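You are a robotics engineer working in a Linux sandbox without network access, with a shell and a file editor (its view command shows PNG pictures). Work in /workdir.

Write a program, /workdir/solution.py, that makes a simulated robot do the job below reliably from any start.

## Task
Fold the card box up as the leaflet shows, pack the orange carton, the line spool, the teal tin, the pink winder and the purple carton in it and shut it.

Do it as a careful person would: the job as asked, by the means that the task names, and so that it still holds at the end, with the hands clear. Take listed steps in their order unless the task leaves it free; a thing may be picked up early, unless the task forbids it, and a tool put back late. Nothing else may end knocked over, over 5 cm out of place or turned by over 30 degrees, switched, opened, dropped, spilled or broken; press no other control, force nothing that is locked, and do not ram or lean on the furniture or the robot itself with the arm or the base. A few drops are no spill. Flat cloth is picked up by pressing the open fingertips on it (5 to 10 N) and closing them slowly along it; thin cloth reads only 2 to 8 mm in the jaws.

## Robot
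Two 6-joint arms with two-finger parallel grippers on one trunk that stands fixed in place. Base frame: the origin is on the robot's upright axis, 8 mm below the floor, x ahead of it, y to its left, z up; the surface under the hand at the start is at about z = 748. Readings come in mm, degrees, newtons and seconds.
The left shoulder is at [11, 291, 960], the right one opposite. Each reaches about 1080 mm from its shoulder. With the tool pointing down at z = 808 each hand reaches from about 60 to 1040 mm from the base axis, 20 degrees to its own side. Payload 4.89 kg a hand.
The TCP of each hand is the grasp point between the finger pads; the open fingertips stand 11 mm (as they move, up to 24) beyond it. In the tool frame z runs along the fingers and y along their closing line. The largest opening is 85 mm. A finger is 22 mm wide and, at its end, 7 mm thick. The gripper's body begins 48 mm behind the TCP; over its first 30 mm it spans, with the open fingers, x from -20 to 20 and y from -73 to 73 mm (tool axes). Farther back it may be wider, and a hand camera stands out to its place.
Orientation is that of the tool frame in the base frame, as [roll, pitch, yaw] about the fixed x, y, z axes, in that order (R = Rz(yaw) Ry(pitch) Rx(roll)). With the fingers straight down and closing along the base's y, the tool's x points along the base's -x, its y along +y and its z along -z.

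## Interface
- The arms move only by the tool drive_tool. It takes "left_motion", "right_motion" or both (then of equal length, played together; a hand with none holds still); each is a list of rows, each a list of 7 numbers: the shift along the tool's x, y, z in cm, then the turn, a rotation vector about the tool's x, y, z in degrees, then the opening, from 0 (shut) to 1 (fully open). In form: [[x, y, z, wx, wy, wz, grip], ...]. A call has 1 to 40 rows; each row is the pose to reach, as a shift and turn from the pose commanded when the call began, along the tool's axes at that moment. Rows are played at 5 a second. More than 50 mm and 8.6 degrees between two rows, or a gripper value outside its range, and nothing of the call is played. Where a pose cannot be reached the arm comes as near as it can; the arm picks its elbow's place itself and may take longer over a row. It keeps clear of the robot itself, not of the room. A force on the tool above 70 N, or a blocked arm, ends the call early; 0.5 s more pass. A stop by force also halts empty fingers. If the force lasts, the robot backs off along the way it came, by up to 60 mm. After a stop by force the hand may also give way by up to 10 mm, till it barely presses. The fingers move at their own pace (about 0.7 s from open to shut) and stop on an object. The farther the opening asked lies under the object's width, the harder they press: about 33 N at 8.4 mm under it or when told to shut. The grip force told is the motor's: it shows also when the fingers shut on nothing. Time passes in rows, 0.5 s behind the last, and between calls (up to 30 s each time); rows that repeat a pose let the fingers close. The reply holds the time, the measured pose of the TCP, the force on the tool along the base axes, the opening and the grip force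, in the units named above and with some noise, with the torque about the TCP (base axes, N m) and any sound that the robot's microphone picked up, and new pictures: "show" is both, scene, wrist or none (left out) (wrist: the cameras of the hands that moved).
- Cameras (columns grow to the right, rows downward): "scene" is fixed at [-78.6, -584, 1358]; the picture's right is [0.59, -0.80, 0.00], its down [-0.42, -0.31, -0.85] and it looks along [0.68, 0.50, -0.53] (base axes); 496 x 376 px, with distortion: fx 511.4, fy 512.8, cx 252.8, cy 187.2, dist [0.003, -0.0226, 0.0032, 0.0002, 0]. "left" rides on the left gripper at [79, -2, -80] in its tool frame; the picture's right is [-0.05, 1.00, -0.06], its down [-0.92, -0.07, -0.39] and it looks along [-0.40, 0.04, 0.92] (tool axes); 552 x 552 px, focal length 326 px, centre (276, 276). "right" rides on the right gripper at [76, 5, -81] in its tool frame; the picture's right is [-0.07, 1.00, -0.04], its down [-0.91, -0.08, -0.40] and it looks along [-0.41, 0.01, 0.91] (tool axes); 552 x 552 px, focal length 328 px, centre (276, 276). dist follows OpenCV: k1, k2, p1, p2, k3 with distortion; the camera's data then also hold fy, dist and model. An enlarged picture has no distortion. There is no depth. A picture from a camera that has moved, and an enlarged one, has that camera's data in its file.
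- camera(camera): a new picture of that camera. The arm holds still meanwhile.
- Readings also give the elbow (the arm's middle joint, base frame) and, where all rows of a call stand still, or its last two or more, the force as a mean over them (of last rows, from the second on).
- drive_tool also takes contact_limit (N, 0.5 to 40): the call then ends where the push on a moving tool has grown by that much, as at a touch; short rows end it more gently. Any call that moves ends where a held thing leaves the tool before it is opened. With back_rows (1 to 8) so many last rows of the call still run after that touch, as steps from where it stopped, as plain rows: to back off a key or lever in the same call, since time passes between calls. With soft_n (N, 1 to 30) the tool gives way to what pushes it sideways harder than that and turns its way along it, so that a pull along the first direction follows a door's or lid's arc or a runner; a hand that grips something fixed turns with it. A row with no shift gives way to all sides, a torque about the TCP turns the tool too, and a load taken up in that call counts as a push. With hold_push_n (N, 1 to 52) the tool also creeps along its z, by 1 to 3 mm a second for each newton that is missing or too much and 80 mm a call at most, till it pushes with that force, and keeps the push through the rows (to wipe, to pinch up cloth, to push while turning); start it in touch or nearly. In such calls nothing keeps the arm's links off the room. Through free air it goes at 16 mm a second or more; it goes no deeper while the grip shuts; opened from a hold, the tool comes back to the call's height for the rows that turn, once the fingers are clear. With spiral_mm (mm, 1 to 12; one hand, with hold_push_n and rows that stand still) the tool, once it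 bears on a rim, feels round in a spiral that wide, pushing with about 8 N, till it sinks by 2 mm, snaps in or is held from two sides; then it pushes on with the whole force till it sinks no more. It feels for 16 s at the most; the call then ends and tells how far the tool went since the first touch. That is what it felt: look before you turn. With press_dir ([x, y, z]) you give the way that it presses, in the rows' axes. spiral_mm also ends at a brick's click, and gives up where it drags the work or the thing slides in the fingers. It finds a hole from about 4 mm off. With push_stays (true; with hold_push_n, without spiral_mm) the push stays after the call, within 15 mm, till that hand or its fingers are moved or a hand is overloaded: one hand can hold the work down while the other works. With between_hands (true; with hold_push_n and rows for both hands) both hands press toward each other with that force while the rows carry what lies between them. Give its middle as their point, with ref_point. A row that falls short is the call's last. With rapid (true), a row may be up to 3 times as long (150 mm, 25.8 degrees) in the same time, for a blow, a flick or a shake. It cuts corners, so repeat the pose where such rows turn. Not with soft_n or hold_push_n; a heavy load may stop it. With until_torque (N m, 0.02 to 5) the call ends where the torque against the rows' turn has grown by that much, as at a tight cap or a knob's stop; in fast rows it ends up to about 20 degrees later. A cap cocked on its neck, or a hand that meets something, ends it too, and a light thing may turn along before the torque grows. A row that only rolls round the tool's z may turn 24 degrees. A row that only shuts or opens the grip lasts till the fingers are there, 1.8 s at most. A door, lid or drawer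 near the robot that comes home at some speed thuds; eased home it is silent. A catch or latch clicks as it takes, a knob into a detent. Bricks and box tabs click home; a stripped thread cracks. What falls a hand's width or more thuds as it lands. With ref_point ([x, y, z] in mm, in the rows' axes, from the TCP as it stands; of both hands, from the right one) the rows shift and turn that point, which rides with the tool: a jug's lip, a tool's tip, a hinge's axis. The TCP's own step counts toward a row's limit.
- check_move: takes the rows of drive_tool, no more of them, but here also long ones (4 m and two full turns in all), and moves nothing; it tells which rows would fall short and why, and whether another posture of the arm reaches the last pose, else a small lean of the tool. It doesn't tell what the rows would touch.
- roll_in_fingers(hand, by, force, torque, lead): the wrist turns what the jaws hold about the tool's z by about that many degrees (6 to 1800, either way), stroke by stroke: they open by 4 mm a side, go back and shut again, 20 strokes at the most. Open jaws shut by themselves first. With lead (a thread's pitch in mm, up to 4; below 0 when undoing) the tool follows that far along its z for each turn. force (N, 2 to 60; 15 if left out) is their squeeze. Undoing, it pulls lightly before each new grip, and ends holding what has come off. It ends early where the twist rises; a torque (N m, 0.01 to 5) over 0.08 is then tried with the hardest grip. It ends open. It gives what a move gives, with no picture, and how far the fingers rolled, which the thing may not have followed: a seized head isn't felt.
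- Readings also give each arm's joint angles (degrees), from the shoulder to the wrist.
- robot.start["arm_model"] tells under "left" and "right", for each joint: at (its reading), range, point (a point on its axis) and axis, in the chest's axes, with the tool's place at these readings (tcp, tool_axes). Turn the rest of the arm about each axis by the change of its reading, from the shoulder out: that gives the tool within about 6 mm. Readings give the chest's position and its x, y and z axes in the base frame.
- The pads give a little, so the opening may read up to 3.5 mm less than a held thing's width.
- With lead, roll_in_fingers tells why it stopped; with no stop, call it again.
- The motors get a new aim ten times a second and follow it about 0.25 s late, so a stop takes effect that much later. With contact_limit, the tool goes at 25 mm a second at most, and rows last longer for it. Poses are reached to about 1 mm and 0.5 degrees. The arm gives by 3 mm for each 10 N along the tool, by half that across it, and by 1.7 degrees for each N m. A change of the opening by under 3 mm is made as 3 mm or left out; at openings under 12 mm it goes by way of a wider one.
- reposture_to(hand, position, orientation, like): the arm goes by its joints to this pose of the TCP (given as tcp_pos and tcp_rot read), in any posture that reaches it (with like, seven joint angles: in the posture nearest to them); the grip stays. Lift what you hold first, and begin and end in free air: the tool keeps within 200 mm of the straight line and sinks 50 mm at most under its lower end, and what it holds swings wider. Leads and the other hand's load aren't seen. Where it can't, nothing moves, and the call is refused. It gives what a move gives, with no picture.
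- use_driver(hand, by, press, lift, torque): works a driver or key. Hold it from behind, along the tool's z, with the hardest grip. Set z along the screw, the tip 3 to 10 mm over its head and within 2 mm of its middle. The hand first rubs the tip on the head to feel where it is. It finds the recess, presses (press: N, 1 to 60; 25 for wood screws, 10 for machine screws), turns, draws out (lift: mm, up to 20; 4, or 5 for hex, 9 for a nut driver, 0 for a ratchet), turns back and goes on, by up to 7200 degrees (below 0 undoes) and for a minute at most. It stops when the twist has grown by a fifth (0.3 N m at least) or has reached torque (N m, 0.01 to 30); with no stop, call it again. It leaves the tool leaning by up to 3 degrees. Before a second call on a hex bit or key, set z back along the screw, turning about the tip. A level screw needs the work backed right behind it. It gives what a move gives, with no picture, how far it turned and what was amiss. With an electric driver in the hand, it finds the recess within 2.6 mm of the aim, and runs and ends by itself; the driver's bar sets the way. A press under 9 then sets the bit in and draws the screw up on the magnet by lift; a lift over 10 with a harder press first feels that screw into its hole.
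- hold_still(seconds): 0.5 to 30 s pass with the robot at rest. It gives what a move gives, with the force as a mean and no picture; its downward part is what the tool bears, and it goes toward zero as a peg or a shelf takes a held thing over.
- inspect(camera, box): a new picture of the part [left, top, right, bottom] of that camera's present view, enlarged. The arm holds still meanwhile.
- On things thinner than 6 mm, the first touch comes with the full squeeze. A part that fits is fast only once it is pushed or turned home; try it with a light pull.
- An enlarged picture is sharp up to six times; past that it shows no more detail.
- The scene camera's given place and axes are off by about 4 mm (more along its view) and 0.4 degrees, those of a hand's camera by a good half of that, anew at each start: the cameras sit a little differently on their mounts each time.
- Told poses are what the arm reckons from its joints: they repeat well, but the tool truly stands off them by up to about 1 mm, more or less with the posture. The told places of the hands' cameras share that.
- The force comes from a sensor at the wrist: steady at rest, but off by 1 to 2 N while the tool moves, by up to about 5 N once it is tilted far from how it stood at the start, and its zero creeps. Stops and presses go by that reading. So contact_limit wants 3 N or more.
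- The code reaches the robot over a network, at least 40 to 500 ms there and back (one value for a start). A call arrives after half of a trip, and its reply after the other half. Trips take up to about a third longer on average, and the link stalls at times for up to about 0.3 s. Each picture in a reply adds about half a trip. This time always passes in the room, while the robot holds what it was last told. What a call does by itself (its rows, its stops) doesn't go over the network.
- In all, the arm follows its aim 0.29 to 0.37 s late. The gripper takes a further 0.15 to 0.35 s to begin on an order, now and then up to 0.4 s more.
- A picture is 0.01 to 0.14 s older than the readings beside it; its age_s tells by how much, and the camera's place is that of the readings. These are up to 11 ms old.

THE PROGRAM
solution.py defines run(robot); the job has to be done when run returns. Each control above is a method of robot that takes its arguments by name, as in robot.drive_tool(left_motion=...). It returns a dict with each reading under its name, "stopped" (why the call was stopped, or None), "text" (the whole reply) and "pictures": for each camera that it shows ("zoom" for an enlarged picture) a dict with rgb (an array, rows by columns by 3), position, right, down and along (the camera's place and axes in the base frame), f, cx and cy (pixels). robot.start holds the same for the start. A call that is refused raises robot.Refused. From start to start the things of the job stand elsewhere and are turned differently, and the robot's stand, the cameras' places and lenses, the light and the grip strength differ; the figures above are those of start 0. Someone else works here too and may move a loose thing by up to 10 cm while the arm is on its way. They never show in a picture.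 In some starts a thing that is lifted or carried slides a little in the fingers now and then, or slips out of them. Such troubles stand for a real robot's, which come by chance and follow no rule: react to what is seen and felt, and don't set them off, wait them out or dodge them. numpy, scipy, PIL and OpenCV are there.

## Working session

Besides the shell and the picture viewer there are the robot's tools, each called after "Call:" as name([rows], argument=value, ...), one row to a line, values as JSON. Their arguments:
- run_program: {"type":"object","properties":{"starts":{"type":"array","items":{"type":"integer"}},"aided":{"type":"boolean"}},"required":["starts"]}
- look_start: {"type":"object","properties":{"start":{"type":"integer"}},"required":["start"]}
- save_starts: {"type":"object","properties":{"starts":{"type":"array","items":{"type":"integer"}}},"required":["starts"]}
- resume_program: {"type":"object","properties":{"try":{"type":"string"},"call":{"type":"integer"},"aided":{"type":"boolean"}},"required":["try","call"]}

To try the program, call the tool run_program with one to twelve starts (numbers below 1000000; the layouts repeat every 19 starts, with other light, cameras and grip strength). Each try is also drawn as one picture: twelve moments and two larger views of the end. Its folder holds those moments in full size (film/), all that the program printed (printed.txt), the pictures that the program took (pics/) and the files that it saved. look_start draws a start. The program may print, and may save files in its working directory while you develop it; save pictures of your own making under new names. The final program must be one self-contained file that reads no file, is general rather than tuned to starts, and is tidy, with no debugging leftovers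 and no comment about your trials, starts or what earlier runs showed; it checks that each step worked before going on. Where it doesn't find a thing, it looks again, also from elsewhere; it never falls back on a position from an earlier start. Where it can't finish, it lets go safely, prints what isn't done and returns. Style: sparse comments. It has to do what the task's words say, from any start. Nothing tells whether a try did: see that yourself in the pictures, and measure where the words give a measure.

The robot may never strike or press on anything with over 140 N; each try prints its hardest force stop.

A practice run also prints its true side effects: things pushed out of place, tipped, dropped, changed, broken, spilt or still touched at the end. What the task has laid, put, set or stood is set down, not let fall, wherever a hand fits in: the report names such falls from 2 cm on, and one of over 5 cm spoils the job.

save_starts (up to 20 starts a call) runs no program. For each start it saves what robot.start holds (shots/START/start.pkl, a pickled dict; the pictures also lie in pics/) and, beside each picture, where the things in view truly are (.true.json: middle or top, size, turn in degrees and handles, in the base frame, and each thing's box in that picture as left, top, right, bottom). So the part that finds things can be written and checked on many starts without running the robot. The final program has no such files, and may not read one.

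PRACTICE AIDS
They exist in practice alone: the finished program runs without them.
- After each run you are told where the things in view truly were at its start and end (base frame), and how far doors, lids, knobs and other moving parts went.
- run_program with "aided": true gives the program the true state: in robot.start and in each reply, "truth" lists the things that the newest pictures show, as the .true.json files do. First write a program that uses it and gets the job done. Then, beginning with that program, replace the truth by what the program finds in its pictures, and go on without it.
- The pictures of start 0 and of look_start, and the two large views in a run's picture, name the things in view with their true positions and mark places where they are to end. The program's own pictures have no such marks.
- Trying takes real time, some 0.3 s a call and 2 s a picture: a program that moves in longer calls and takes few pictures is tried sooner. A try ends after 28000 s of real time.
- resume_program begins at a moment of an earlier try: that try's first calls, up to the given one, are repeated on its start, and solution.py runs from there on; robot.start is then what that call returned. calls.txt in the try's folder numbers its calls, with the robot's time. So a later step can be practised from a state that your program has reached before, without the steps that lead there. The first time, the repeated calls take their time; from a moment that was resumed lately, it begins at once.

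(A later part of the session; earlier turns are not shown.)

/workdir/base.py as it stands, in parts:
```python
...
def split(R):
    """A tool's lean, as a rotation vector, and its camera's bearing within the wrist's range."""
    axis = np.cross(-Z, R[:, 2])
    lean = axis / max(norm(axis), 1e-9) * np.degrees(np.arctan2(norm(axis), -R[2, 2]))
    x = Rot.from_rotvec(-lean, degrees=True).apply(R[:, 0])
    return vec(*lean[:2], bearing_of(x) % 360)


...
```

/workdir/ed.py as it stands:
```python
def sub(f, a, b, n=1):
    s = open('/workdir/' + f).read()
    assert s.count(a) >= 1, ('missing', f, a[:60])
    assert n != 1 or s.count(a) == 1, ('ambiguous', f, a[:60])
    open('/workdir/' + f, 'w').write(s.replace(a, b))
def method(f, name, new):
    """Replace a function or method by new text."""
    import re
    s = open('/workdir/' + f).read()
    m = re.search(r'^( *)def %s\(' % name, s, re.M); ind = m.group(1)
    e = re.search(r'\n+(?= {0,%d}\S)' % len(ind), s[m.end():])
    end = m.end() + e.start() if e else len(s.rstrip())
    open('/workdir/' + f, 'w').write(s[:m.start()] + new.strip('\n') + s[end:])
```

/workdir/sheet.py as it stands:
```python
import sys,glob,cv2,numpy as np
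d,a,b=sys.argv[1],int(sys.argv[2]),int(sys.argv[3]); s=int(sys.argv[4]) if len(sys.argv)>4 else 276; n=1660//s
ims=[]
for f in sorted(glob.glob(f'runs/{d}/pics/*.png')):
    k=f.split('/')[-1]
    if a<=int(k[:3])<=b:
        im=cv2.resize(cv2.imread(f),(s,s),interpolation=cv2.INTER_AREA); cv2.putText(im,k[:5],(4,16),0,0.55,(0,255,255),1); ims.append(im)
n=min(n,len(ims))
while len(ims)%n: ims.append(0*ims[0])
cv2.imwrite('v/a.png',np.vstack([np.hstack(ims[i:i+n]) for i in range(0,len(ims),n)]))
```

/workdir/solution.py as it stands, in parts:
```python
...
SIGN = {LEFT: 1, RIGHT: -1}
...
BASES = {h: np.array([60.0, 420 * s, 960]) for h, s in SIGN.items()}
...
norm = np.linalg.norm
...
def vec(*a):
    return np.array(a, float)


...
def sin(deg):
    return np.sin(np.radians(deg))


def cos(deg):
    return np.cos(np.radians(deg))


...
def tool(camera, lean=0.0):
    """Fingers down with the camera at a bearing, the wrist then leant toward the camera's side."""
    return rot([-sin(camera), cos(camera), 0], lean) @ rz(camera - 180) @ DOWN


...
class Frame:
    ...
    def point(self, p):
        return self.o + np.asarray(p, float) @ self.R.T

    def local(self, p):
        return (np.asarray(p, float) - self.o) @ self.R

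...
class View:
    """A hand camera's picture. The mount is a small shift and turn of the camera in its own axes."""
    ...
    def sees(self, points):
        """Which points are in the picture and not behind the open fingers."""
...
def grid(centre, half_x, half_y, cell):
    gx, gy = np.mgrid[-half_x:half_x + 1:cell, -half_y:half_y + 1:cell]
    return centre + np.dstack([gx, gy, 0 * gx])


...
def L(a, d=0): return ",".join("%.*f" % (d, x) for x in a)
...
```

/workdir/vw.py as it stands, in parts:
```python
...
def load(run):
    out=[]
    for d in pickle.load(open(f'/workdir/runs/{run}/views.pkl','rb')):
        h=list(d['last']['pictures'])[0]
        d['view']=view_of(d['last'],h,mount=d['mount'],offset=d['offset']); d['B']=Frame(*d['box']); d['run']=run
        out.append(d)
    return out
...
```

Call:
run_program(starts=[1917], aided=true)

```text
start 1917: the program ran to its end; ended at 180 s after 63 calls; force stops 0; side effects: none; picture: runs/069_start1917/film.png
truly, at the start (base frame, mm): card box middle [567.0, 210.0, 749.0], turned -114.0 degrees; orange carton middle [447.0, 422.0, 758.0], turned -70.0 degrees; card box inside top [568.0, 209.0, 751.0], turned -114.0 degrees; line spool middle [652.0, -66.0, 756.0], turned 136.0 degrees; teal tin middle [731.0, -46.0, 757.0], turned -56.0 degrees; pink winder middle [698.0, 383.0, 758.0], turned 177.0 degrees; purple carton middle [579.0, -12.0, 758.0], turned -146.0 degrees; card box right back ear middle [593.0, 78.0, 749.0], turned to 0.0 degrees (shut 90.0, open 0.0); card box right lid wing middle [666.0, 55.0, 749.0], turned to 0.0 degrees (shut 90.0, open 0.0); card box right side middle [522.0, 109.0, 749.0], turned to 0.0 degrees (shut 90.0, open 0.0); card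 box left front ear middle [539.0, 343.0, 749.0], turned to 0.0 degrees (shut 90.0, open 0.0); card box left side middle [611.0, 311.0, 749.0], turned to 0.0 degrees (shut 90.0, open 0.0); card box right front ear middle [450.0, 141.0, 749.0], turned to 0.0 degrees (shut 90.0, open 0.0); card box wall top middle [475.0, 250.0, 749.0], turned to -0.0 degrees (shut 90.0, open 0.0); card box inner wall middle [455.0, 259.0, 749.0], turned to 0.0 degrees (shut 90.0, open 0.0); card box front wall middle [495.0, 241.0, 749.0], turned to -0.0 degrees (shut 90.0, open 0.0)
truly, at the end (base frame, mm): card box middle [570.0, 212.0, 749.0], turned -114.0 degrees; orange carton middle [447.0, 422.0, 758.0], turned -70.0 degrees; card box inside top [571.0, 211.0, 751.0], turned -114.0 degrees; line spool middle [652.0, -66.0, 756.0], turned 136.0 degrees; teal tin middle [731.0, -46.0, 757.0], turned -56.0 degrees; pink winder middle [711.0, 445.0, 758.0], turned 177.0 degrees; purple carton middle [501.0, -55.0, 758.0], turned -152.0 degrees; card box back wall middle [641.0, 180.0, 749.0], turned to -0.0 degrees (shut 90.0, open 0.0); card box right back ear middle [595.0, 88.0, 769.0], turned to -37.5 degrees (shut 90.0, open 0.0); card box lid middle [708.0, 151.0, 749.0], turned to -0.0 degrees (shut 90.0, open 0.0); card box right side middle [533.0, 129.0, 768.0], turned to 92.9 degrees (shut 90.0, open 0.0); card box left front ear middle [542.0, 345.0, 749.0], turned to 0.0 degrees (shut 90.0, open 0.0); card box right lid wing middle [670.0, 58.0, 749.0], turned to 0.0 degrees (shut 90.0, open 0.0); card box left back ear middle [685.0, 282.0, 749.0], turned to 0.0 degrees (shut 90.0, open 0.0); card box left lid wing middle [751.0, 242.0, 749.0], turned to 0.0 degrees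 (shut 90.0, open 0.0); card box lid flap middle [771.0, 123.0, 749.0], turned to -0.0 degrees (shut 90.0, open 0.0)
truly, parts that move: card box right back ear turns from 90 (shut) to 0 (open) degrees: 0 at the start, -68.6 to 0 on the way, -37.5 at the end; card box right lid wing turns from 90 (shut) to 0 (open) degrees: 0 at the start, 0 to 0 on the way, 0 at the end; card box right side turns from 90 (shut) to 0 (open) degrees: 0 at the start, 0 to 157.3 on the way, 92.9 at the end; card box left front ear turns from 90 (shut) to 0 (open) degrees: 0 at the start, 0 to 0 on the way, 0 at the end; card box left side turns from 90 (shut) to 0 (open) degrees: 0 at the start, 0 to 0 on the way, 0 at the end; card box right front ear turns from 90 (shut) to 0 (open) degrees: 0 at the start, -68.6 to 0 on the way, -37.5 at the end; card box wall top turns from 90 (shut) to 0 (open) degrees: -0 at the start, -0 to -0 on the way, 0 at the end; card box inner wall turns from 90 (shut) to 0 (open) degrees: 0 at the start, 0 to 0 on the way, 0 at the end
Setback: nothing is in the fingers.
finished
t=180 RBE=-37 RFE=-37 RS=92
```

```bash
cd /workdir && cut -c1-170 runs/069_start1917/log.txt | sed -n 14,75p; python3 sheet.py 069_start1917 14 52 270
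```

```text
   centre 606,190,748 blank 611,190,748 offset 0.05009124470632287 ['line spool', 'orange carton', 'pink winder', 'teal tin', 'purple carton']
== step 1 raise the first side call 10
11 t44 travel<look<look_down R[5.7,82.0,202.1] F[1,-1,-0] w85.1/0 |  box[-0,-2,1] 0.1 tilt0
   fit True like 1.00/1.00 at 568,210,748 246 back 0 err 0.4,-1.5,0.1
12 t48 travel<rest<hover R[275.0,119.8,170.9] F[-1,0,1] w0.0/25
13 t51 travel<look<hover L[-209.9,50.7,75.3] F[0,-0,0] w85.1/0 |  box[0,-1,1] 0.1 tilt0
14 t53 grasp<set_aside L[-210.7,46.3,44.9] F[0,0,0] w40.0/0
15 t55 lower<grasp<set_aside L[-210.6,46.6,6.4] F[-0,0,1] w40.0/0
16 t57 grasp<set_aside L[-210.6,46.9,6.4] F[-0,-0,1] w20.7/18
17 t58 carry<carry<grasp L[-210.7,46.7,53.9] F[-1,-1,0] w20.7/19
18 t60 carry<carry<set_aside L[-273.2,33.8,54.0] F[1,-0,1] w20.7/19
19 t61 set_down<set_aside L[-273.4,33.9,45.2] F[0,0,0] w20.7/19
20 t65 set_down<set_aside L[-273.3,33.9,6.3] F[0,-1,1] w20.7/19
   ! stopped in row 14 (left hand): touch
21 t66 set_down<set_aside L[-273.3,33.8,6.6] F[0,-0,1] w27.2/0
22 t68 set_down<set_aside L[-273.1,33.6,59.7] F[-0,-1,0] w27.2/0
23 t70 travel<rest<hover L[-235.6,-108.5,170.5] F[-0,0,0] w0.0/26
24 t75 travel<look<hover R[197.1,99.4,75.4] F[0,1,1] w85.1/0 |  box[0,-1,1] 0.1 tilt0
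25 t77 grasp<set_aside R[198.0,100.2,44.8] F[-0,-0,1] w67.2/0
26 t79 lower<grasp<set_aside R[198.0,100.6,6.3] F[-0,0,1] w67.2/0
27 t80 grasp<set_aside R[197.8,100.7,6.6] F[-0,1,1] w43.1/0
28 t82 grasp<set_aside R[197.8,100.7,6.3] F[-0,1,1] w40.3/0
29 t84 grasp<set_aside R[197.9,100.6,6.6] F[0,0,1] w36.4/0
30 t85 grasp<set_aside R[197.9,100.6,6.2] F[0,0,1] w33.3/0
31 t87 carry<carry<grasp R[197.8,100.7,53.5] F[0,1,-0] w33.3/0
   MISSED 31 set_aside ('purple carton',) nothing is in the fingers
32 t89 retreat R[197.8,100.7,54.6] F[0,1,-0] w41.2/0
33 t92 retreat R[198.2,100.3,168.0] F[-1,-0,-1] w41.2/0
34 t97 travel<look<look_down R[150.0,79.2,202.6] F[-1,1,1] w85.1/0 |  box[0,-1,1] 0.1 tilt0
35 t99 travel<look<look_down R[206.2,-64.8,147.6] F[-1,1,1] w85.1/0 |  box[0,-1,1] 0.1 tilt0
36 t101 travel<look<look_down R[259.7,41.9,147.9] F[-1,1,0] w85.1/0 |  box[0,-1,1] 0.1 tilt0
37 t103 travel<look<look_down R[142.6,77.4,147.6] F[-1,1,0] w85.1/0 |  box[0,-1,1] 0.1 tilt0
38 t106 travel<look<hover R[244.8,34.5,74.9] F[0,0,1] w85.1/0 |  box[0,-1,1] 0.1 tilt0
39 t108 grasp<set_aside R[245.0,34.9,45.0] F[0,0,1] w66.4/0
40 t110 lower<grasp<set_aside R[245.0,35.0,7.1] F[-0,0,1] w66.4/0
41 t112 grasp<set_aside R[245.2,34.9,7.7] F[1,1,1] w47.6/32
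42 t114 carry<carry<grasp R[245.5,34.9,55.2] F[1,0,-0] w47.6/32
43 t115 carry<carry<set_aside R[269.0,45.2,54.2] F[-1,-0,0] w47.6/32
44 t116 set_down<set_aside R[269.3,46.1,46.2] F[-1,-0,1] w47.6/32
45 t120 set_down<set_aside R[268.9,46.2,5.9] F[-0,0,2] w47.6/32
46 t122 set_down<set_aside R[268.8,46.3,6.0] F[-0,1,1] w54.3/0
47 t123 set_down<set_aside R[269.4,46.1,60.6] F[0,0,0] w54.3/0
48 t128 travel<look<look_down R[6.0,81.0,203.7] F[1,-1,1] w85.1/0 |  box[0,-1,1] 0.1 tilt0
   fit True like 0.98/0.99 at 568,210,748 246 back 0 err 0.3,-1.3,0.1
49 t133 travel<rest<hands_at R[274.3,119.8,169.7] F[-1,1,0] w0.0/26
50 t136 travel<hold<hands_at L[-35.0,0.3,49.8] F[-1,-1,1] w30.0/0
51 t138 lower<press<hold L[-35.5,-0.5,13.6] F[-0,-1,1] w30.0/0
52 t141 press<hold<hands_at L[-35.6,0.2,5.9] F[5,-10,51] w31.6/11
53 t144 travel<prise<overfold l[-35.7,0.4,5.8] F[5,-9,51] w31.9/10 R[148.6,0.3,50.1] F[0,-0,1] w0.0/26
54 t145 prise<overfold<raise_side l[-35.7,0.4,5.8] F[5,-9,51] w31.9/10 R[148.3,-0.5,6.4] F[0,0,1] w0.0/26 lean 0.0,0.2
55 t148 prise<overfold<raise_side l[-36.7,0.7,5.9] F[1,-8,50] w31.9/10 R[139.9,0.1,0.2] F[22,0,6] w0.0/24 lean 0.0,0.9
56 t151 prise<overfold<raise_side l[-39.0,1.2,5.8] F[-3,-7,49] w31.6/10 R[117.9,0.6,33.6] F[13,-1,16] w0.0/24 lean 0.1,2.2
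57 t153 prise<overfold<raise_side l[-39.0,1.3,5.8] F[-2,-7,50] w31.6/10 R[147.3,-0.4,36.5] F[-0,0,1] w0.0/26 lean -0.1,0.1
58 t159 overfold<raise_side l[-39.1,1.4,5.8] F[-3,-6,49] w31.6/8 R[76.6,0.2,14.9] F[16,-3,18] w0.0/24
59 t167 pause<overfold<raise_side l[-39.1,1.6,5.8] F[-3,-6,50] w31.6/9 r[73.9,0.5,10.6] F[4,-1,9] w0.0/24
60 t170 overfold<raise_side l[-39.1,1.7,5.8] F[-2,-6,50] w31.6/9 R[129.5,0.6,58.2] F[-0,0,0] w0.0/26
61 t172 release<raise_side L[-36.3,-0.9,50.0] F[0,-1,0] w53.5/0
62 t175 travel<rest<look_down L[-237.4,-109.6,169.5] F[1,-1,-0] w0.0/27
63 t180 travel<look<look_down R[4.6,82.8,202.5] F[1,-1,0] w85.1/0 | RBE=-37 RS=92 box[-3,1,1] 0.1 tilt0
   fit True like 1.00/0.96 at 571,212,748 246 back 0 err 0.3,-1.3,0.0
   angle ('side', 1) 93
   angle ('back ear', 1) -38
```

View /workdir/v/a.png

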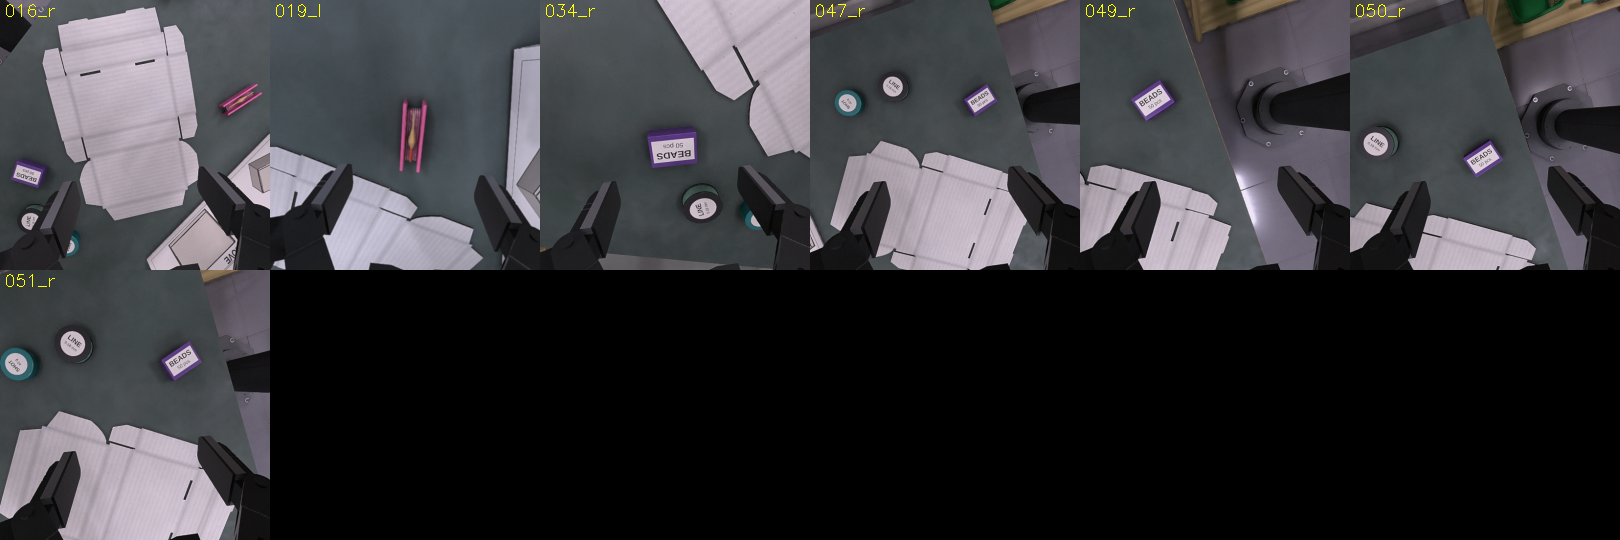

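```bash
cd /workdir && sed -n 20,29p runs/068_start1917/calls.txt; ./mk 'def test(j):
    for j.tries in range(5):
        j.lost[WINDER] = vec(698, 383, 750)
        t = j.seek(WINDER); log("SEEK", j.tries, L(t.foot, 1), type(t).__name__, TR[WINDER]["centre"])
    t = j.recover(WINDER); g = j.hover(t); j.grasp(t, g); s = vec(783, 250, j.table); j.carry(g, s); j.set_down(g, t.at(s, t.yaw))
    for j.tries in range(5):
        j.lost[WINDER] = s
        t = j.seek(WINDER); log("SEEK", j.tries, L(t.foot, 1), type(t).__name__, TR[WINDER]["centre"])
    j.tries = 0; j.set_aside(WINDER)
Job.steps = lambda j: [("find", j.find_blank), ("test", test, j)]'
```

```text
20 62.0 s drive_tool
21 63.8 s drive_tool
22 68.4 s drive_tool
23 70.8 s drive_tool
24 73.5 s drive_tool
25 75.5 s drive_tool
26 78.2 s drive_tool
27 82.0 s drive_tool
28 84.0 s drive_tool
29 86.1 s drive_tool
```

Call:
resume_program(try="068_start1917", call=24, aided=true)

```text
start 1917: the program ran to its end; ended at 281 s after 79 calls; force stops 0; side effects: none; picture: runs/070_start1917/film.png
truly, at the start (base frame, mm): card box middle [567.0, 210.0, 749.0], turned -114.0 degrees; orange carton middle [447.0, 422.0, 758.0], turned -70.0 degrees; card box inside top [568.0, 209.0, 751.0], turned -114.0 degrees; line spool middle [652.0, -66.0, 756.0], turned 136.0 degrees; teal tin middle [731.0, -46.0, 757.0], turned -56.0 degrees; pink winder middle [698.0, 383.0, 758.0], turned 177.0 degrees; purple carton middle [579.0, -12.0, 758.0], turned -146.0 degrees; card box right back ear middle [593.0, 78.0, 749.0], turned to 0.0 degrees (shut 90.0, open 0.0); card box right lid wing middle [666.0, 55.0, 749.0], turned to 0.0 degrees (shut 90.0, open 0.0); card box right side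 middle [522.0, 109.0, 749.0], turned to 0.0 degrees (shut 90.0, open 0.0); card box left front ear middle [539.0, 343.0, 749.0], turned to 0.0 degrees (shut 90.0, open 0.0); card box left side middle [611.0, 311.0, 749.0], turned to 0.0 degrees (shut 90.0, open 0.0); card box right front ear middle [450.0, 141.0, 749.0], turned to 0.0 degrees (shut 90.0, open 0.0); card box wall top middle [475.0, 250.0, 749.0], turned to -0.0 degrees (shut 90.0, open 0.0); card box inner wall middle [455.0, 259.0, 749.0], turned to 0.0 degrees (shut 90.0, open 0.0); card box front wall middle [495.0, 241.0, 749.0], turned to -0.0 degrees (shut 90.0, open 0.0)
truly, at the end (base frame, mm): card box middle [567.0, 210.0, 749.0], turned -114.0 degrees; orange carton middle [447.0, 422.0, 758.0], turned -70.0 degrees; card box inside top [569.0, 209.0, 751.0], turned -114.0 degrees; line spool middle [652.0, -66.0, 756.0], turned 136.0 degrees; teal tin middle [731.0, -46.0, 757.0], turned -56.0 degrees; pink winder middle [720.0, 440.0, 758.0], turned 178.0 degrees; purple carton middle [565.0, -74.0, 758.0], turned -146.0 degrees; card box left back ear middle [683.0, 279.0, 749.0], turned to 0.0 degrees (shut 90.0, open 0.0); card box left side middle [612.0, 311.0, 749.0], turned to 0.0 degrees (shut 90.0, open 0.0); card box left lid wing middle [748.0, 240.0, 749.0], turned to -0.1 degrees (shut 90.0, open 0.0); card box left front ear middle [539.0, 343.0, 749.0], turned to 0.0 degrees (shut 90.0, open 0.0); card box leaflet middle [916.0, 277.0, 880.0], turned -79.0 degrees; card box right back ear middle [593.0, 78.0, 749.0], turned to 0.0 degrees (shut 90.0, open 0.0); card box right lid wing middle [667.0, 55.0, 749.0], turned to -0.0 degrees (shut 90.0, open 0.0); card box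 right side middle [522.0, 109.0, 749.0], turned to 0.0 degrees (shut 90.0, open 0.0); card box back wall middle [639.0, 178.0, 749.0], turned to 0.0 degrees (shut 90.0, open 0.0)
truly, parts that move: card box right back ear turns from 90 (shut) to 0 (open) degrees: 0 at the start, 0 to 0 on the way, 0 at the end; card box right lid wing turns from 90 (shut) to 0 (open) degrees: 0 at the start, 0 to 0 on the way, -0 at the end; card box right side turns from 90 (shut) to 0 (open) degrees: 0 at the start, 0 to 0 on the way, 0 at the end; card box left front ear turns from 90 (shut) to 0 (open) degrees: 0 at the start, 0 to 0 on the way, 0 at the end; card box left side turns from 90 (shut) to 0 (open) degrees: 0 at the start, 0 to 0 on the way, 0 at the end; card box right front ear turns from 90 (shut) to 0 (open) degrees: 0 at the start, 0 to 0 on the way, 0 at the end; card box wall top turns from 90 (shut) to 0 (open) degrees: -0 at the start, -0 to -0 on the way, -0 at the end; card box inner wall turns from 90 (shut) to 0 (open) degrees: 0 at the start, 0 to 0 on the way, -0 at the end
finished
t=281
```

```bash
cd /workdir && cut -c1-110 runs/070_start1917/log.txt | sed -n 14,100p; ls runs/070_start1917/pics/*.png | wc -l;  python3 sheet.py 070_start1917 50 200 236
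```

```text
   centre 605,190,747 blank 610,190,747 offset 0.1500182489468216 ['line spool', 'teal tin', 'orange carton', 
== step 1 test call 10
11 t116 travel<rest<look_down R[275.6,117.5,169.2] F[-0,0,-0] w0.0/27
12 t118 travel<look<look_down L[-188.7,95.1,202.6] F[1,-0,1] w85.1/0 |  box[-1,-1,2] -0.2 tilt0
13 t120 travel<look<look_down L[-197.1,158.7,147.7] F[1,-0,1] w85.1/0 |  box[-1,-1,2] -0.2 tilt0
14 t122 travel<look<look_down L[-200.8,100.2,147.9] F[1,0,1] w85.1/0 |  box[-1,-1,2] -0.2 tilt0
15 t124 travel<look<look_down L[-87.8,146.5,147.7] F[1,-1,1] w85.1/0 |  box[-1,-1,2] -0.2 tilt0
SEEK 0 750.6,339.4,749.0 Thing [750.0, 339.0, 758.0]
16 t127 travel<look<look_down L[-164.6,69.8,203.1] F[1,0,0] w85.1/0 |  box[-1,-1,2] -0.2 tilt0
17 t130 travel<look<look_down L[-288.1,168.6,146.6] F[0,-0,0] w85.1/0 |  box[-1,-1,2] -0.2 tilt0
18 t133 travel<look<look_down L[-189.0,98.9,147.8] F[-0,0,1] w85.1/0 |  box[-1,-1,2] -0.2 tilt0
19 t135 travel<look<look_down L[-133.4,207.1,147.5] F[1,-1,0] w85.1/0 |  box[-1,-1,2] -0.2 tilt0
SEEK 1 750.6,339.7,749.0 Thing [750.0, 339.0, 758.0]
20 t138 travel<look<look_down L[-189.0,95.4,202.6] F[1,0,0] w85.1/0 |  box[-1,-1,2] -0.2 tilt0
21 t141 travel<look<look_down L[-302.4,94.4,147.9] F[1,-0,0] w85.1/0 |  box[-1,-1,2] -0.2 tilt0
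22 t143 travel<look<look_down L[-180.3,103.5,147.7] F[0,-0,0] w85.1/0 |  box[-1,-1,2] -0.2 tilt0
23 t146 travel<look<look_down L[-192.3,205.3,147.4] F[0,-0,0] w85.1/0 |  box[-1,-1,2] -0.2 tilt0
SEEK 2 750.1,339.6,749.0 Thing [750.0, 339.0, 758.0]
24 t150 travel<look<look_down L[-164.1,70.2,202.3] F[1,0,0] w85.1/0 |  box[-1,-1,2] -0.2 tilt0
25 t156 travel<look<look_down L[-263.9,28.7,146.9] F[0,-0,1] w85.1/0 |  box[-1,-1,2] -0.2 tilt0
26 t158 travel<look<look_down L[-177.2,114.3,148.4] F[0,-1,0] w85.1/0 |  box[-1,-1,2] -0.2 tilt0
27 t160 travel<look<look_down L[-245.6,126.4,147.0] F[-0,-0,1] w85.1/0 |  box[-1,-1,2] -0.2 tilt0
SEEK 3 749.8,339.7,749.0 Thing [750.0, 339.0, 758.0]
28 t165 travel<look<look_down L[-188.4,96.0,203.1] F[1,1,1] w85.1/0 |  box[-1,-1,2] -0.2 tilt0
29 t168 travel<look<look_down L[-135.7,195.9,147.5] F[0,-0,0] w85.1/0 |  box[-1,-1,2] -0.2 tilt0
30 t170 travel<look<look_down L[-207.5,107.3,147.5] F[1,-0,1] w85.1/0 |  box[-1,-1,2] -0.2 tilt0
31 t172 travel<look<look_down L[-91.4,71.6,147.4] F[1,0,0] w85.1/0 |  box[-1,-1,2] -0.2 tilt0
SEEK 4 750.2,339.1,749.0 Thing [750.0, 339.0, 758.0]
32 t175 travel<look<look_down L[-189.2,95.1,202.1] F[1,0,-0] w85.1/0 |  box[-1,-1,2] -0.2 tilt0
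33 t178 travel<look<look_down L[-134.9,196.2,147.7] F[0,-0,0] w85.1/0 |  box[-1,-1,2] -0.2 tilt0
34 t180 travel<look<look_down L[-207.6,107.3,147.8] F[1,0,-0] w85.1/0 |  box[-1,-1,2] -0.2 tilt0
35 t182 travel<look<look_down L[-91.2,71.8,147.9] F[1,1,0] w85.1/0 |  box[-1,-1,2] -0.2 tilt0
36 t184 travel<look<hover L[-192.8,114.3,74.8] F[1,-0,1] w85.1/0 |  box[-1,-1,2] -0.2 tilt0
37 t186 grasp<test L[-192.4,114.5,44.9] F[0,0,0] w40.0/0
38 t189 lower<grasp<test L[-192.0,114.5,7.2] F[-0,-0,1] w40.0/0
39 t190 grasp<test L[-192.4,114.7,7.3] F[0,0,-0] w20.7/19
40 t192 carry<carry<grasp L[-192.0,114.4,54.4] F[0,-0,-0] w20.7/19
41 t193 carry<carry<test L[-124.2,180.6,54.1] F[1,-1,1] w20.7/19
42 t194 set_down<test L[-124.5,180.6,45.7] F[-0,-0,1] w20.7/19
43 t198 set_down<test L[-124.3,180.5,10.4] F[0,0,1] w20.7/19
   ! stopped in row 14 (left hand): touch
44 t200 set_down<test L[-124.4,180.5,9.5] F[0,0,1] w27.2/0
45 t201 set_down<test L[-124.4,180.6,59.6] F[1,0,0] w27.2/0
46 t204 travel<look<look_down L[-101.0,227.7,201.9] F[1,-0,-0] w85.1/0 |  box[-1,-1,2] -0.2 tilt0
47 t206 travel<look<look_down L[-117.3,215.8,147.4] F[1,1,0] w85.1/0 |  box[-1,-1,2] -0.2 tilt0
48 t208 travel<look<look_down L[-132.8,168.9,147.9] F[1,0,1] w85.1/0 |  box[-1,-1,2] -0.2 tilt0
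49 t210 travel<look<look_down L[-21.3,216.3,147.0] F[1,0,1] w85.1/0 |  box[-1,-1,2] -0.2 tilt0
SEEK 0 785.5,251.2,749.0 Thing [785.0, 251.0, 759.0]
50 t214 travel<look<look_down L[-165.7,211.0,203.0] F[1,-0,0] w85.1/0 |  box[-1,-1,2] -0.2 tilt0
51 t216 travel<look<look_down L[-195.2,199.9,147.4] F[1,1,0] w85.1/0 |  box[-1,-1,2] -0.2 tilt0
52 t218 travel<look<look_down L[-122.7,167.3,147.8] F[1,0,1] w85.1/0 |  box[-1,-1,2] -0.2 tilt0
53 t220 travel<look<look_down L[-64.0,249.8,147.6] F[1,1,0] w85.1/0 |  box[-1,-1,2] -0.2 tilt0
SEEK 1 785.5,251.3,749.0 Thing [785.0, 251.0, 759.0]
54 t223 travel<look<look_down L[-166.0,211.5,202.9] F[0,0,1] w85.1/0 |  box[-1,-1,2] -0.2 tilt0
55 t226 travel<look<look_down L[-235.7,162.8,147.6] F[1,0,1] w85.1/0 |  box[-1,-1,2] -0.2 tilt0
56 t228 travel<look<look_down L[-113.6,173.2,147.6] F[0,-0,1] w85.1/0 |  box[-1,-1,2] -0.2 tilt0
57 t229 travel<look<look_down L[-124.3,253.4,147.4] F[-0,-0,0] w85.1/0 |  box[-1,-1,2] -0.2 tilt0
SEEK 2 785.5,251.0,749.0 Thing [785.0, 251.0, 759.0]
58 t232 travel<look<look_down L[-174.6,176.5,202.5] F[-0,-0,1] w85.1/0 |  box[-1,-1,2] -0.2 tilt0
59 t234 travel<look<look_down L[-197.0,97.2,148.4] F[0,-0,1] w85.1/0 |  box[-1,-1,2] -0.2 tilt0
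60 t236 travel<look<look_down L[-111.1,183.8,147.4] F[-0,-0,1] w85.1/0 |  box[-1,-1,2] -0.2 tilt0
61 t238 travel<look<look_down L[-164.9,183.8,147.3] F[0,-0,-0] w85.1/0 |  box[-1,-1,2] -0.2 tilt0
SEEK 3 785.1,251.3,749.0 Thing [785.0, 251.0, 759.0]
62 t244 travel<look<look_down L[-76.8,201.6,202.4] F[1,-0,0] w85.1/0 |  box[-1,-1,2] -0.2 tilt0
63 t246 travel<look<look_down L[-66.8,245.5,147.3] F[0,0,0] w85.1/0 |  box[-1,-1,2] -0.2 tilt0
64 t248 travel<look<look_down L[-140.1,176.1,147.6] F[1,0,0] w85.1/0 |  box[-1,-1,2] -0.2 tilt0
65 t250 travel<look<look_down L[-23.7,139.7,147.4] F[0,0,0] w85.1/0 |  box[-1,-1,2] -0.2 tilt0
SEEK 4 785.4,250.6,749.0 Thing [785.0, 251.0, 759.0]
66 t253 travel<look<look_down L[-100.9,227.2,202.4] F[1,-0,0] w85.1/0 |  box[-1,-1,2] -0.2 tilt0
67 t255 travel<look<look_down L[-117.3,215.9,147.6] F[1,-0,0] w85.1/0 |  box[-1,-1,2] -0.2 tilt0
68 t257 travel<look<look_down L[-132.1,168.5,147.2] F[1,1,0] w85.1/0 |  box[-1,-1,2] -0.2 tilt0
69 t259 travel<look<look_down L[-21.7,216.1,148.4] F[1,1,1] w85.1/0 |  box[-1,-1,2] -0.2 tilt0
70 t262 travel<look<hover L[-126.3,181.6,74.8] F[1,-0,1] w85.1/0 |  box[-1,-1,2] -0.2 tilt0
71 t264 grasp<set_aside<test L[-125.8,182.1,45.2] F[0,0,0] w40.3/0
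72 t267 lower<grasp<set_aside L[-125.6,182.3,8.0] F[-0,-0,0] w40.3/0
73 t268 grasp<set_aside<test L[-125.8,182.2,7.0] F[0,-0,1] w21.3/19
74 t270 carry<carry<grasp L[-125.5,182.0,54.4] F[0,0,-0] w21.3/19
75 t273 carry<carry<set_aside L[-273.3,45.7,54.0] F[1,-0,0] w21.3/19
76 t274 set_down<set_aside<test L[-273.2,46.0,45.7] F[0,0,0] w21.3/19
77 t277 set_down<set_aside<test L[-273.2,45.9,5.0] F[0,0,2] w21.3/19
78 t279 set_down<set_aside<test L[-273.2,45.9,5.5] F[-0,0,1] w27.2/0
79 t281 set_down<set_aside<test L[-273.2,45.9,60.2] F[-0,-0,0] w27.2/0
59
```

View /workdir/v/a.png

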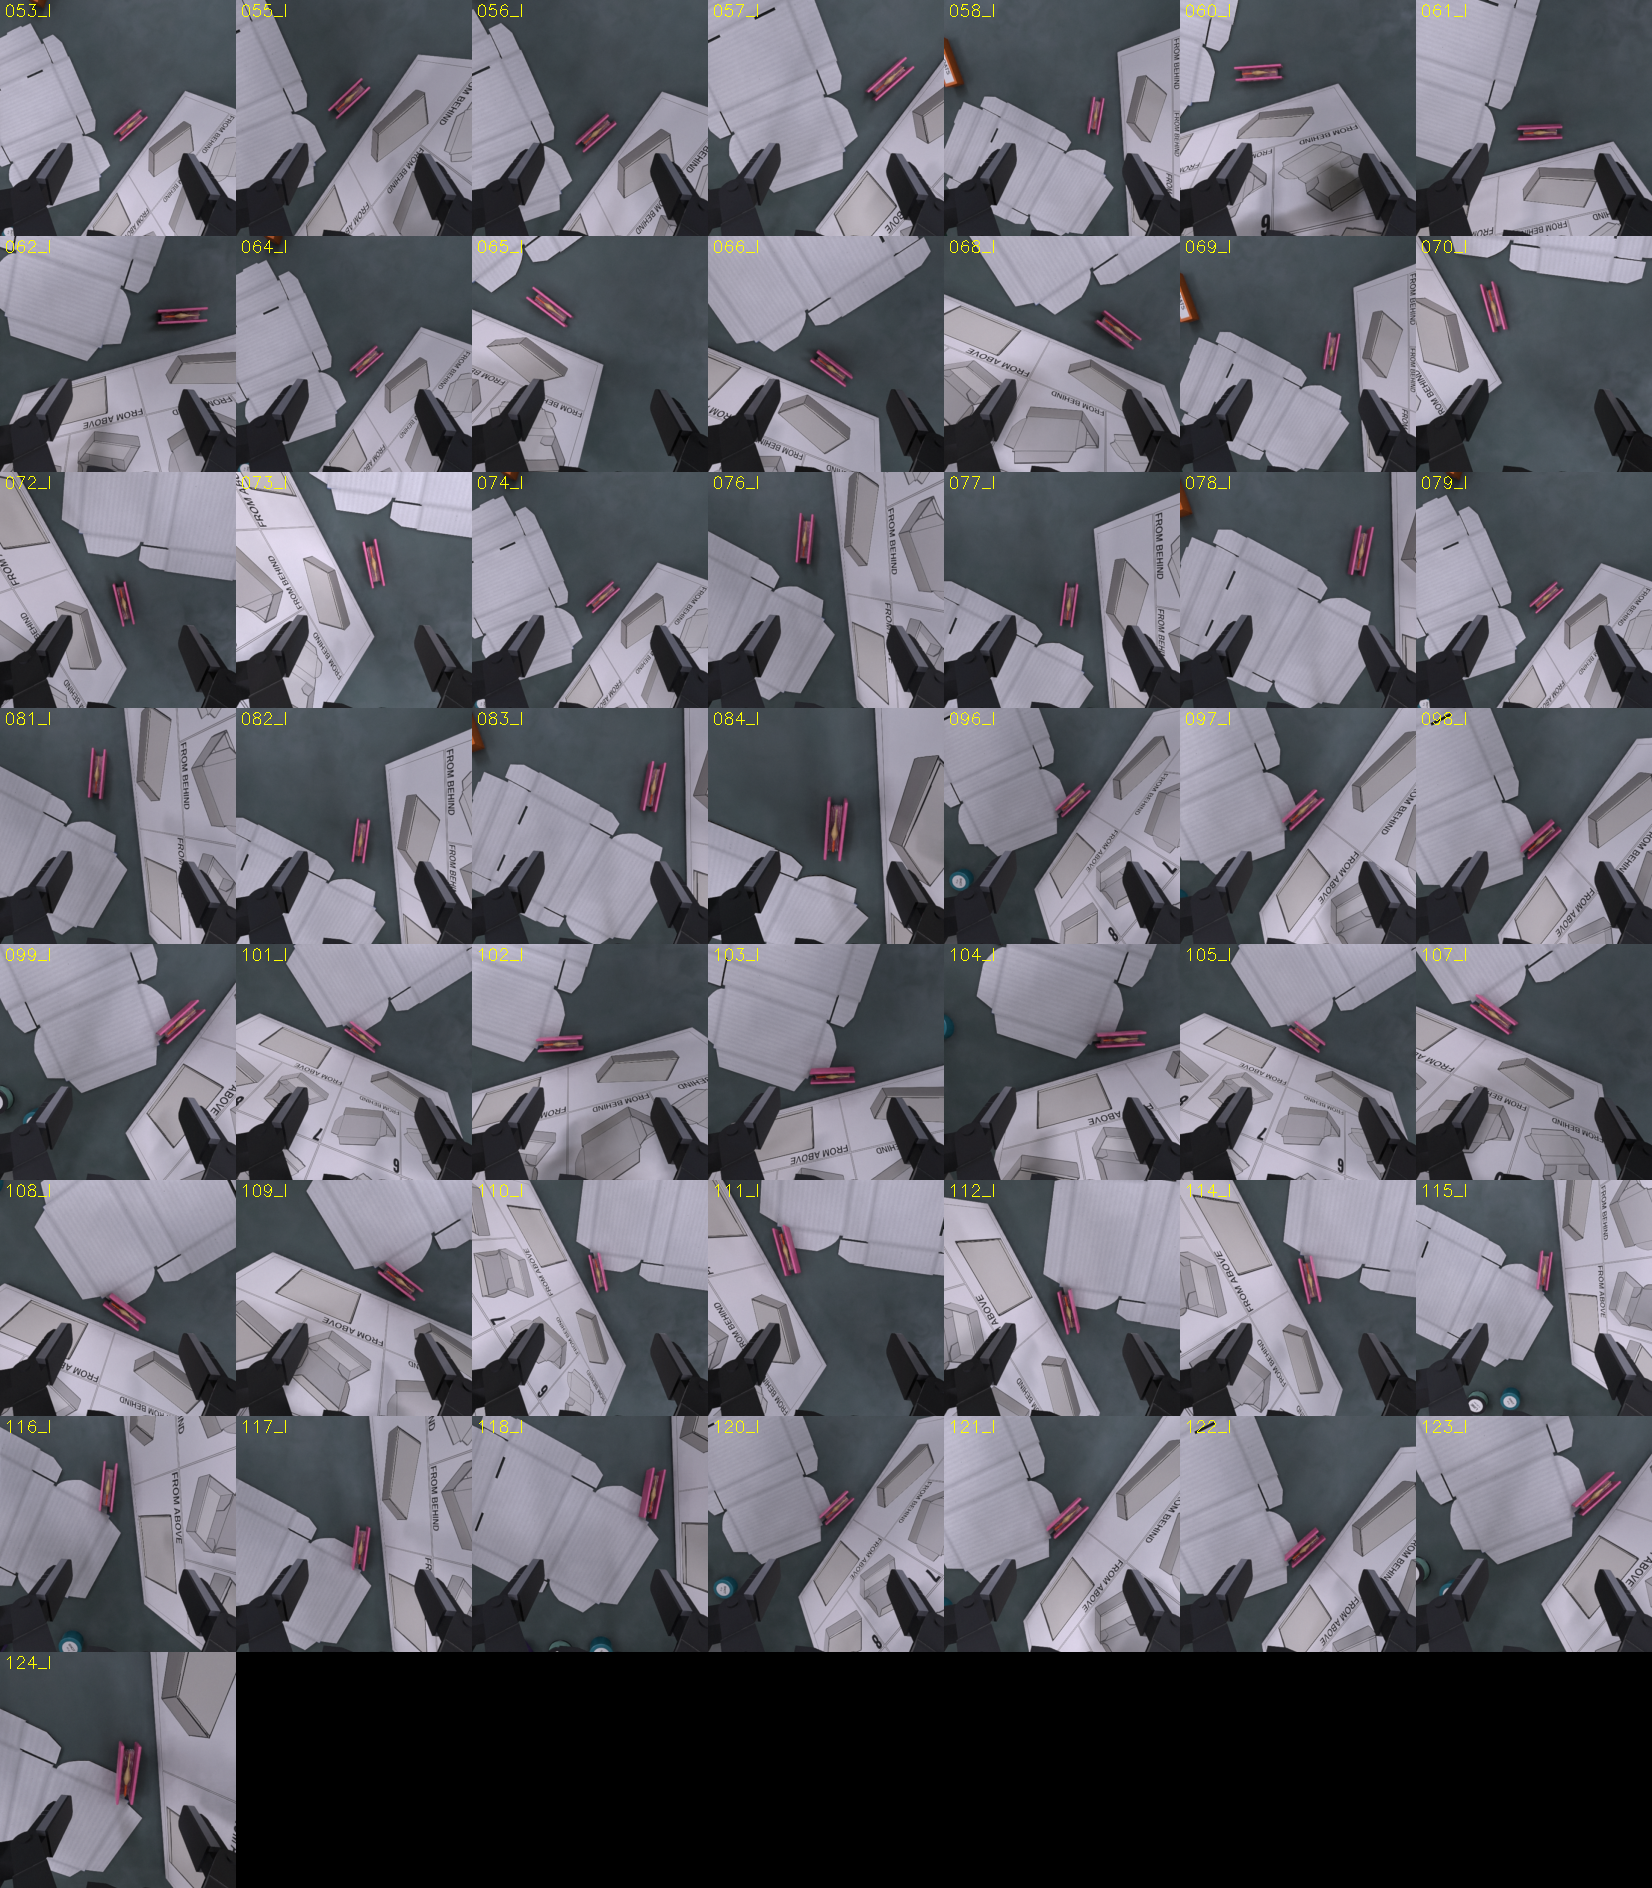

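```bash
cd /workdir && ./mk final && cat > oh.py <<'E'
import pickle,numpy as np,sys
from solution import *
k,nc,d,tr=pickle.load(open('runs/070_start1917/state1.pkl','rb'))
spots=grid(d['spots'],520,520,5); room=d['room'].astype(float); centre=d['centre']; table=d['table']
LF=Frame([916,277,table],11)
u,v=np.mgrid[0:1:30j,-210:210:43j]; sheet=LF.point(np.c_[(-96.5+193*u).ravel(),v.ravel(),(265*u).ravel()])
from scipy.spatial import cKDTree
T=cKDTree(sheet)
body=np.array([(x,s*y,z) for x in(-11,11) for s in(1,-1) for y,z in((42,11),(50,11),(60,-20))]+[(x,y,z) for x in(-20,20) for y in(-73,0,73) for z in(-48,-78)]+[(45*cos(a),45*sin(a),z) for a in range(0,360,45) for z in(-100,-130,-160)]+[(100,y,-80) for y in(-22,22)])
b0=spots[room>0]; t0=cKDTree(b0[:,:2])
def old(p,R): return p
def a45(p,R):
    for f in 65*R[:,1],-65*R[:,1]:
        way=(b0[t0.query((p+f)[:2])[1]]-p-f)*(1,1,0); p=p+way*(1-45/max(norm(way),45))
    return p
def mk(m,s):
    b=centre+s*(spots[room>m]-centre); t=cKDTree(b[:,:2])
    def f_(p,R):
        for f in 65*R[:,1],-65*R[:,1]:
            way=(b[t.query((p+f)[:2])[1]]-p-f)*(1,1,0); p=p+way*(norm(way)>5)
        return p
    return f_
def mk2(m,s):
    b=centre+s*(spots[room>m]-centre); t=cKDTree(b[:,:2])
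    def f_(p,R):
        for q in np.linspace(p,vec(*centre[:2],p[2]),60):
            if all(t.query((q+y*R[:,1])[:2])[0]<6 for y in(65,0,-65)): break
        return q
    return f_
def mk3(m,s,up):
    b=centre+s*(spots[room>m]-centre); t=cKDTree(b[:,:2])
    def f_(p,R):
        return p if all(t.query((p+y*R[:,1])[:2])[0]<6 for y in(65,0,-65)) else vec(*p[:2],table+up)
    return f_
def view(p,R):
    A=np.array([[-0.05,1,-0.06],[-0.92,-0.07,-0.39],[-0.40,0.04,0.92]])@R.T
    return View(dict(rgb=IM,position=p+R@vec(79,-2,-80),right=A[0],down=A[1],along=A[2],f=326,cx=276,cy=276),(p,R))
class Im:
    def min(s,a): return G
class Gr:
    shape=(552,552)
    def astype(s,t): return s
G=Gr(); IM=Im()
P=spots[::4,::4][room[::4,::4]>15]; P=P[(norm((P-centre)[:,:2],axis=1)<460)]
ring=np.array([(30*cos(a),30*sin(a),20) for a in range(0,360,45)])
for name,f in dict(old=old,a45=a45,sc=mk(15,1.25),rad=mk2(15,1.25),rad3=mk2(10,1.3),up=mk3(15,1.3,310)).items():
    C=[];V=[]
    for pt in P:
        h=min(HANDS,key=lambda h:norm(pt-BASES[h]))
        for cam in (130,90) if SIGN[h]*(pt-centre)[1]>180 else (130,170,210,250,90):
            R=tool(cam*SIGN[h],-15); p=pt+255*Z-R@vec(78,0,-80); c=[];n=0
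            for sh in (-25,80),(70,0),(-25,-80):
                q=f(p+R[:,:2]@sh*(1,1,0),R); W=body@R.T+q; L=LF.local(W)
                ins=((abs(L[:,1])<210)&(abs(L[:,0])<96.5)&(L[:,2]<(L[:,0]+96.5)*1.373)).any()
                c.append(-1 if ins else T.query(W)[0].min()); n+=view(q,R).sees(pt+ring).all()
            C.append(min(c));V.append(n)
    C=np.array(C);V=np.array(V); print(name,len(C),'hit',(C<0).sum(),'<15',(C<15).sum(),'min %.0f'%C.min(),'views',np.bincount(V))
im=cv2.applyColorMap(np.uint8(np.minimum(room*2,255)),cv2.COLORMAP_VIRIDIS); im[room==0]=0
for q in sheet[::3]:
    i,j=np.int32((q-spots[0,0])[:2]/5); im[min(i,208),min(j,208)]=(255,255,255)
cv2.imwrite('v/a.png',cv2.resize(im[::-1,::-1],None,fx=3,fy=3,interpolation=0))
E
python3 oh.py
```

```text
old 3154 hit 179 <15 294 min -1 views [   0    0    0 3154]
a45 3154 hit 127 <15 202 min -1 views [   0    0    3 3151]
sc 3154 hit 1 <15 8 min -1 views [   0    4   40 3110]
rad 3154 hit 0 <15 0 min 23 views [   8   14   81 3051]
rad3 3154 hit 0 <15 0 min 18 views [   4    8   61 3081]
up 3154 hit 0 <15 0 min 32 views [   0    0    0 3154]
```

View /workdir/v/a.png

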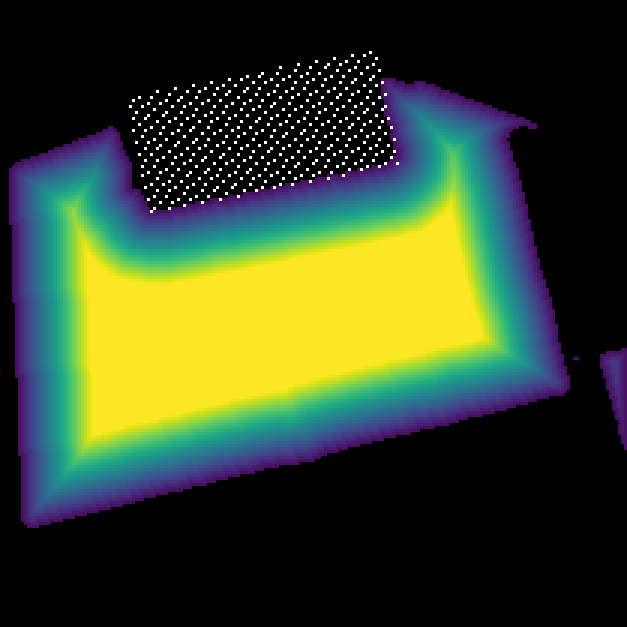

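```bash
cd /workdir && python3 - <<'E'
s=open('oh.py').read()
s=s.replace("dict(old=old,a45=a45,sc=mk(15,1.25),rad=mk2(15,1.25),rad3=mk2(10,1.3),up=mk3(15,1.3,310))","dict(old=old,sc=mk(15,1.25),sc2=mk(20,1.3),sc3=mk(25,1.35),sc4=mk(30,1.4),rad3=mk2(10,1.3),up=mk3(15,1.3,310))")
s=s.replace("c=[];n=0\n","c=[];n=0; prev=f(p+55*Z,R)\n").replace("W=body@R.T+q; L","W=np.concatenate([body@R.T+w for w in np.linspace(prev,q,6)]); prev=q; L")
open('oh.py','w').write(s)
E
python3 oh.py
```

```text
old 3154 hit 184 <15 298 min -1 views [   0    0    0 3154]
sc 3154 hit 1 <15 15 min -1 views [   0    4   40 3110]
sc2 3154 hit 0 <15 2 min 6 views [   0    2   53 3099]
sc3 3154 hit 0 <15 1 min 15 views [   0    1   63 3090]
sc4 3154 hit 0 <15 0 min 23 views [   0    1   76 3077]
rad3 3154 hit 1 <15 6 min -1 views [   4    8   61 3081]
up 3154 hit 0 <15 0 min 31 views [   0    0    0 3154]
```

```bash
cd /workdir && python3 - <<'E'
from ed import *
method('job.py','over_table','''
    def over_table(self, p, R):
        """The nearest pose that is clear of the leaflet. That leans back, so up here the free space is wider."""
        free = self.centre + 1.4 * (self.spots[self.room > 30] - self.centre)
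        for finger in 65 * R[:, 1], -65 * R[:, 1]:
            ways = (free - p - finger) * (1, 1, 0)
            way = ways[norm(ways, axis=1).argmin()]
            p = p + way * (norm(way) > 5)
        return p, R, 85
''')
E
./mk final; cat > oh2.py <<'E'
import pickle,glob,re
src=open('oh.py').read()
src=src[:src.index('im=cv2.apply')]
src=re.sub(r"dict\(old=old.*\)\.items","dict(old=old,sc4=mk(30,1.4)).items",src)
done=set()
for f in sorted(glob.glob('runs/*/state*.pkl'),key=lambda f:(f.split('/')[1],int(f.split('state')[1][:-4])),reverse=True):
    n=int(f.split('start')[1].split('/')[0])%19
    if n in done: continue
    try: k,nc,d,tr=pickle.load(open(f,'rb'))
    except Exception as e: continue
    if 'card box leaflet' not in tr or d.get('room') is None or d['room'].shape!=(209,209): continue
    done.add(n); t=tr['card box leaflet']; print(n,f,t['centre'],t['yaw'],t['size'],d['centre'].round())
    exec(src.replace('runs/070_start1917/state1.pkl',f).replace('[916,277,table],11','[%f,%f,table],%f'%(*t['centre'][:2],t['yaw']+90)).replace('::4','::6'),{})
E
python3 oh2.py
```

```text
17 runs/070_start1917/state1.pkl [916.0, 277.0, 880.0] -79.0 [420.0, 193.0, 265.0] [605. 190. 747.]
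old 1422 hit 79 <15 126 min -1 views [   0    0    0 1422]
sc4 1422 hit 0 <15 0 min 18 views [   0    0   32 1390]
3 runs/055_start117/state9.pkl [1007.0, 54.0, 874.0] -86.0 [420.0, 193.0, 265.0] [624. -68. 740.]
old 1413 hit 47 <15 82 min -1 views [   0    0    0 1413]
sc4 1413 hit 0 <15 0 min 24 views [   0    0    0 1413]
14 runs/054_start109/state8.pkl [973.0, -101.0, 877.0] -88.0 [420.0, 193.0, 265.0] [ 597. -115.  743.]
old 1477 hit 66 <15 112 min -1 views [   0    0    0 1477]
sc4 1477 hit 0 <15 0 min 24 views [   0    0    4 1473]
11 runs/054_start106/state8.pkl [894.0, 58.0, 869.0] -87.0 [420.0, 193.0, 265.0] [571.  -8. 736.]
old 1550 hit 92 <15 143 min -1 views [   0    0    0 1550]
sc4 1550 hit 1 <15 7 min -1 views [   0    8   29 1513]
18 runs/046_start18/state17.pkl [922.0, 218.0, 880.0] -82.0 [420.0, 193.0, 265.0] [553.  93. 747.]
old 1577 hit 75 <15 120 min -1 views [   0    0    0 1577]
sc4 1577 hit 2 <15 11 min -1 views [   0    1   18 1558]
1 runs/045_start1/state17.pkl [926.0, -224.0, 873.0] -104.0 [420.0, 193.0, 265.0] [ 578. -148.  740.]
old 1510 hit 68 <15 108 min -1 views [   0    0    0 1510]
sc4 1510 hit 2 <15 14 min -1 views [   0    0    7 1503]
9 runs/039_start9/state16.pkl [1030.0, 149.0, 873.0] -99.0 [420.0, 193.0, 265.0] [672. 115. 740.]
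old 1514 hit 87 <15 128 min -1 views [   0    0    0 1514]
sc4 1514 hit 2 <15 6 min -1 views [   1    3   10 1500]
6 runs/039_start6/state16.pkl [840.0, -18.0, 878.0] -85.0 [420.0, 193.0, 265.0] [472.  -1. 745.]
old 1499 hit 62 <15 103 min -1 views [   0    0    0 1499]
sc4 1499 hit 0 <15 0 min 26 views [   0    0    8 1491]
10 runs/039_start10/state16.pkl [977.0, 44.0, 875.0] -87.0 [420.0, 193.0, 265.0] [669. -52. 741.]
old 1297 hit 81 <15 128 min -1 views [   0    0    0 1297]
sc4 1297 hit 0 <15 0 min 24 views [   0    1   18 1278]
0 runs/039_start0/state16.pkl [967.0, -61.0, 880.0] -106.0 [420.0, 193.0, 265.0] [ 594. -128.  747.]
old 1491 hit 82 <15 124 min -1 views [   0    0    0 1491]
sc4 1491 hit 3 <15 25 min -1 views [   0    0    9 1482]
```

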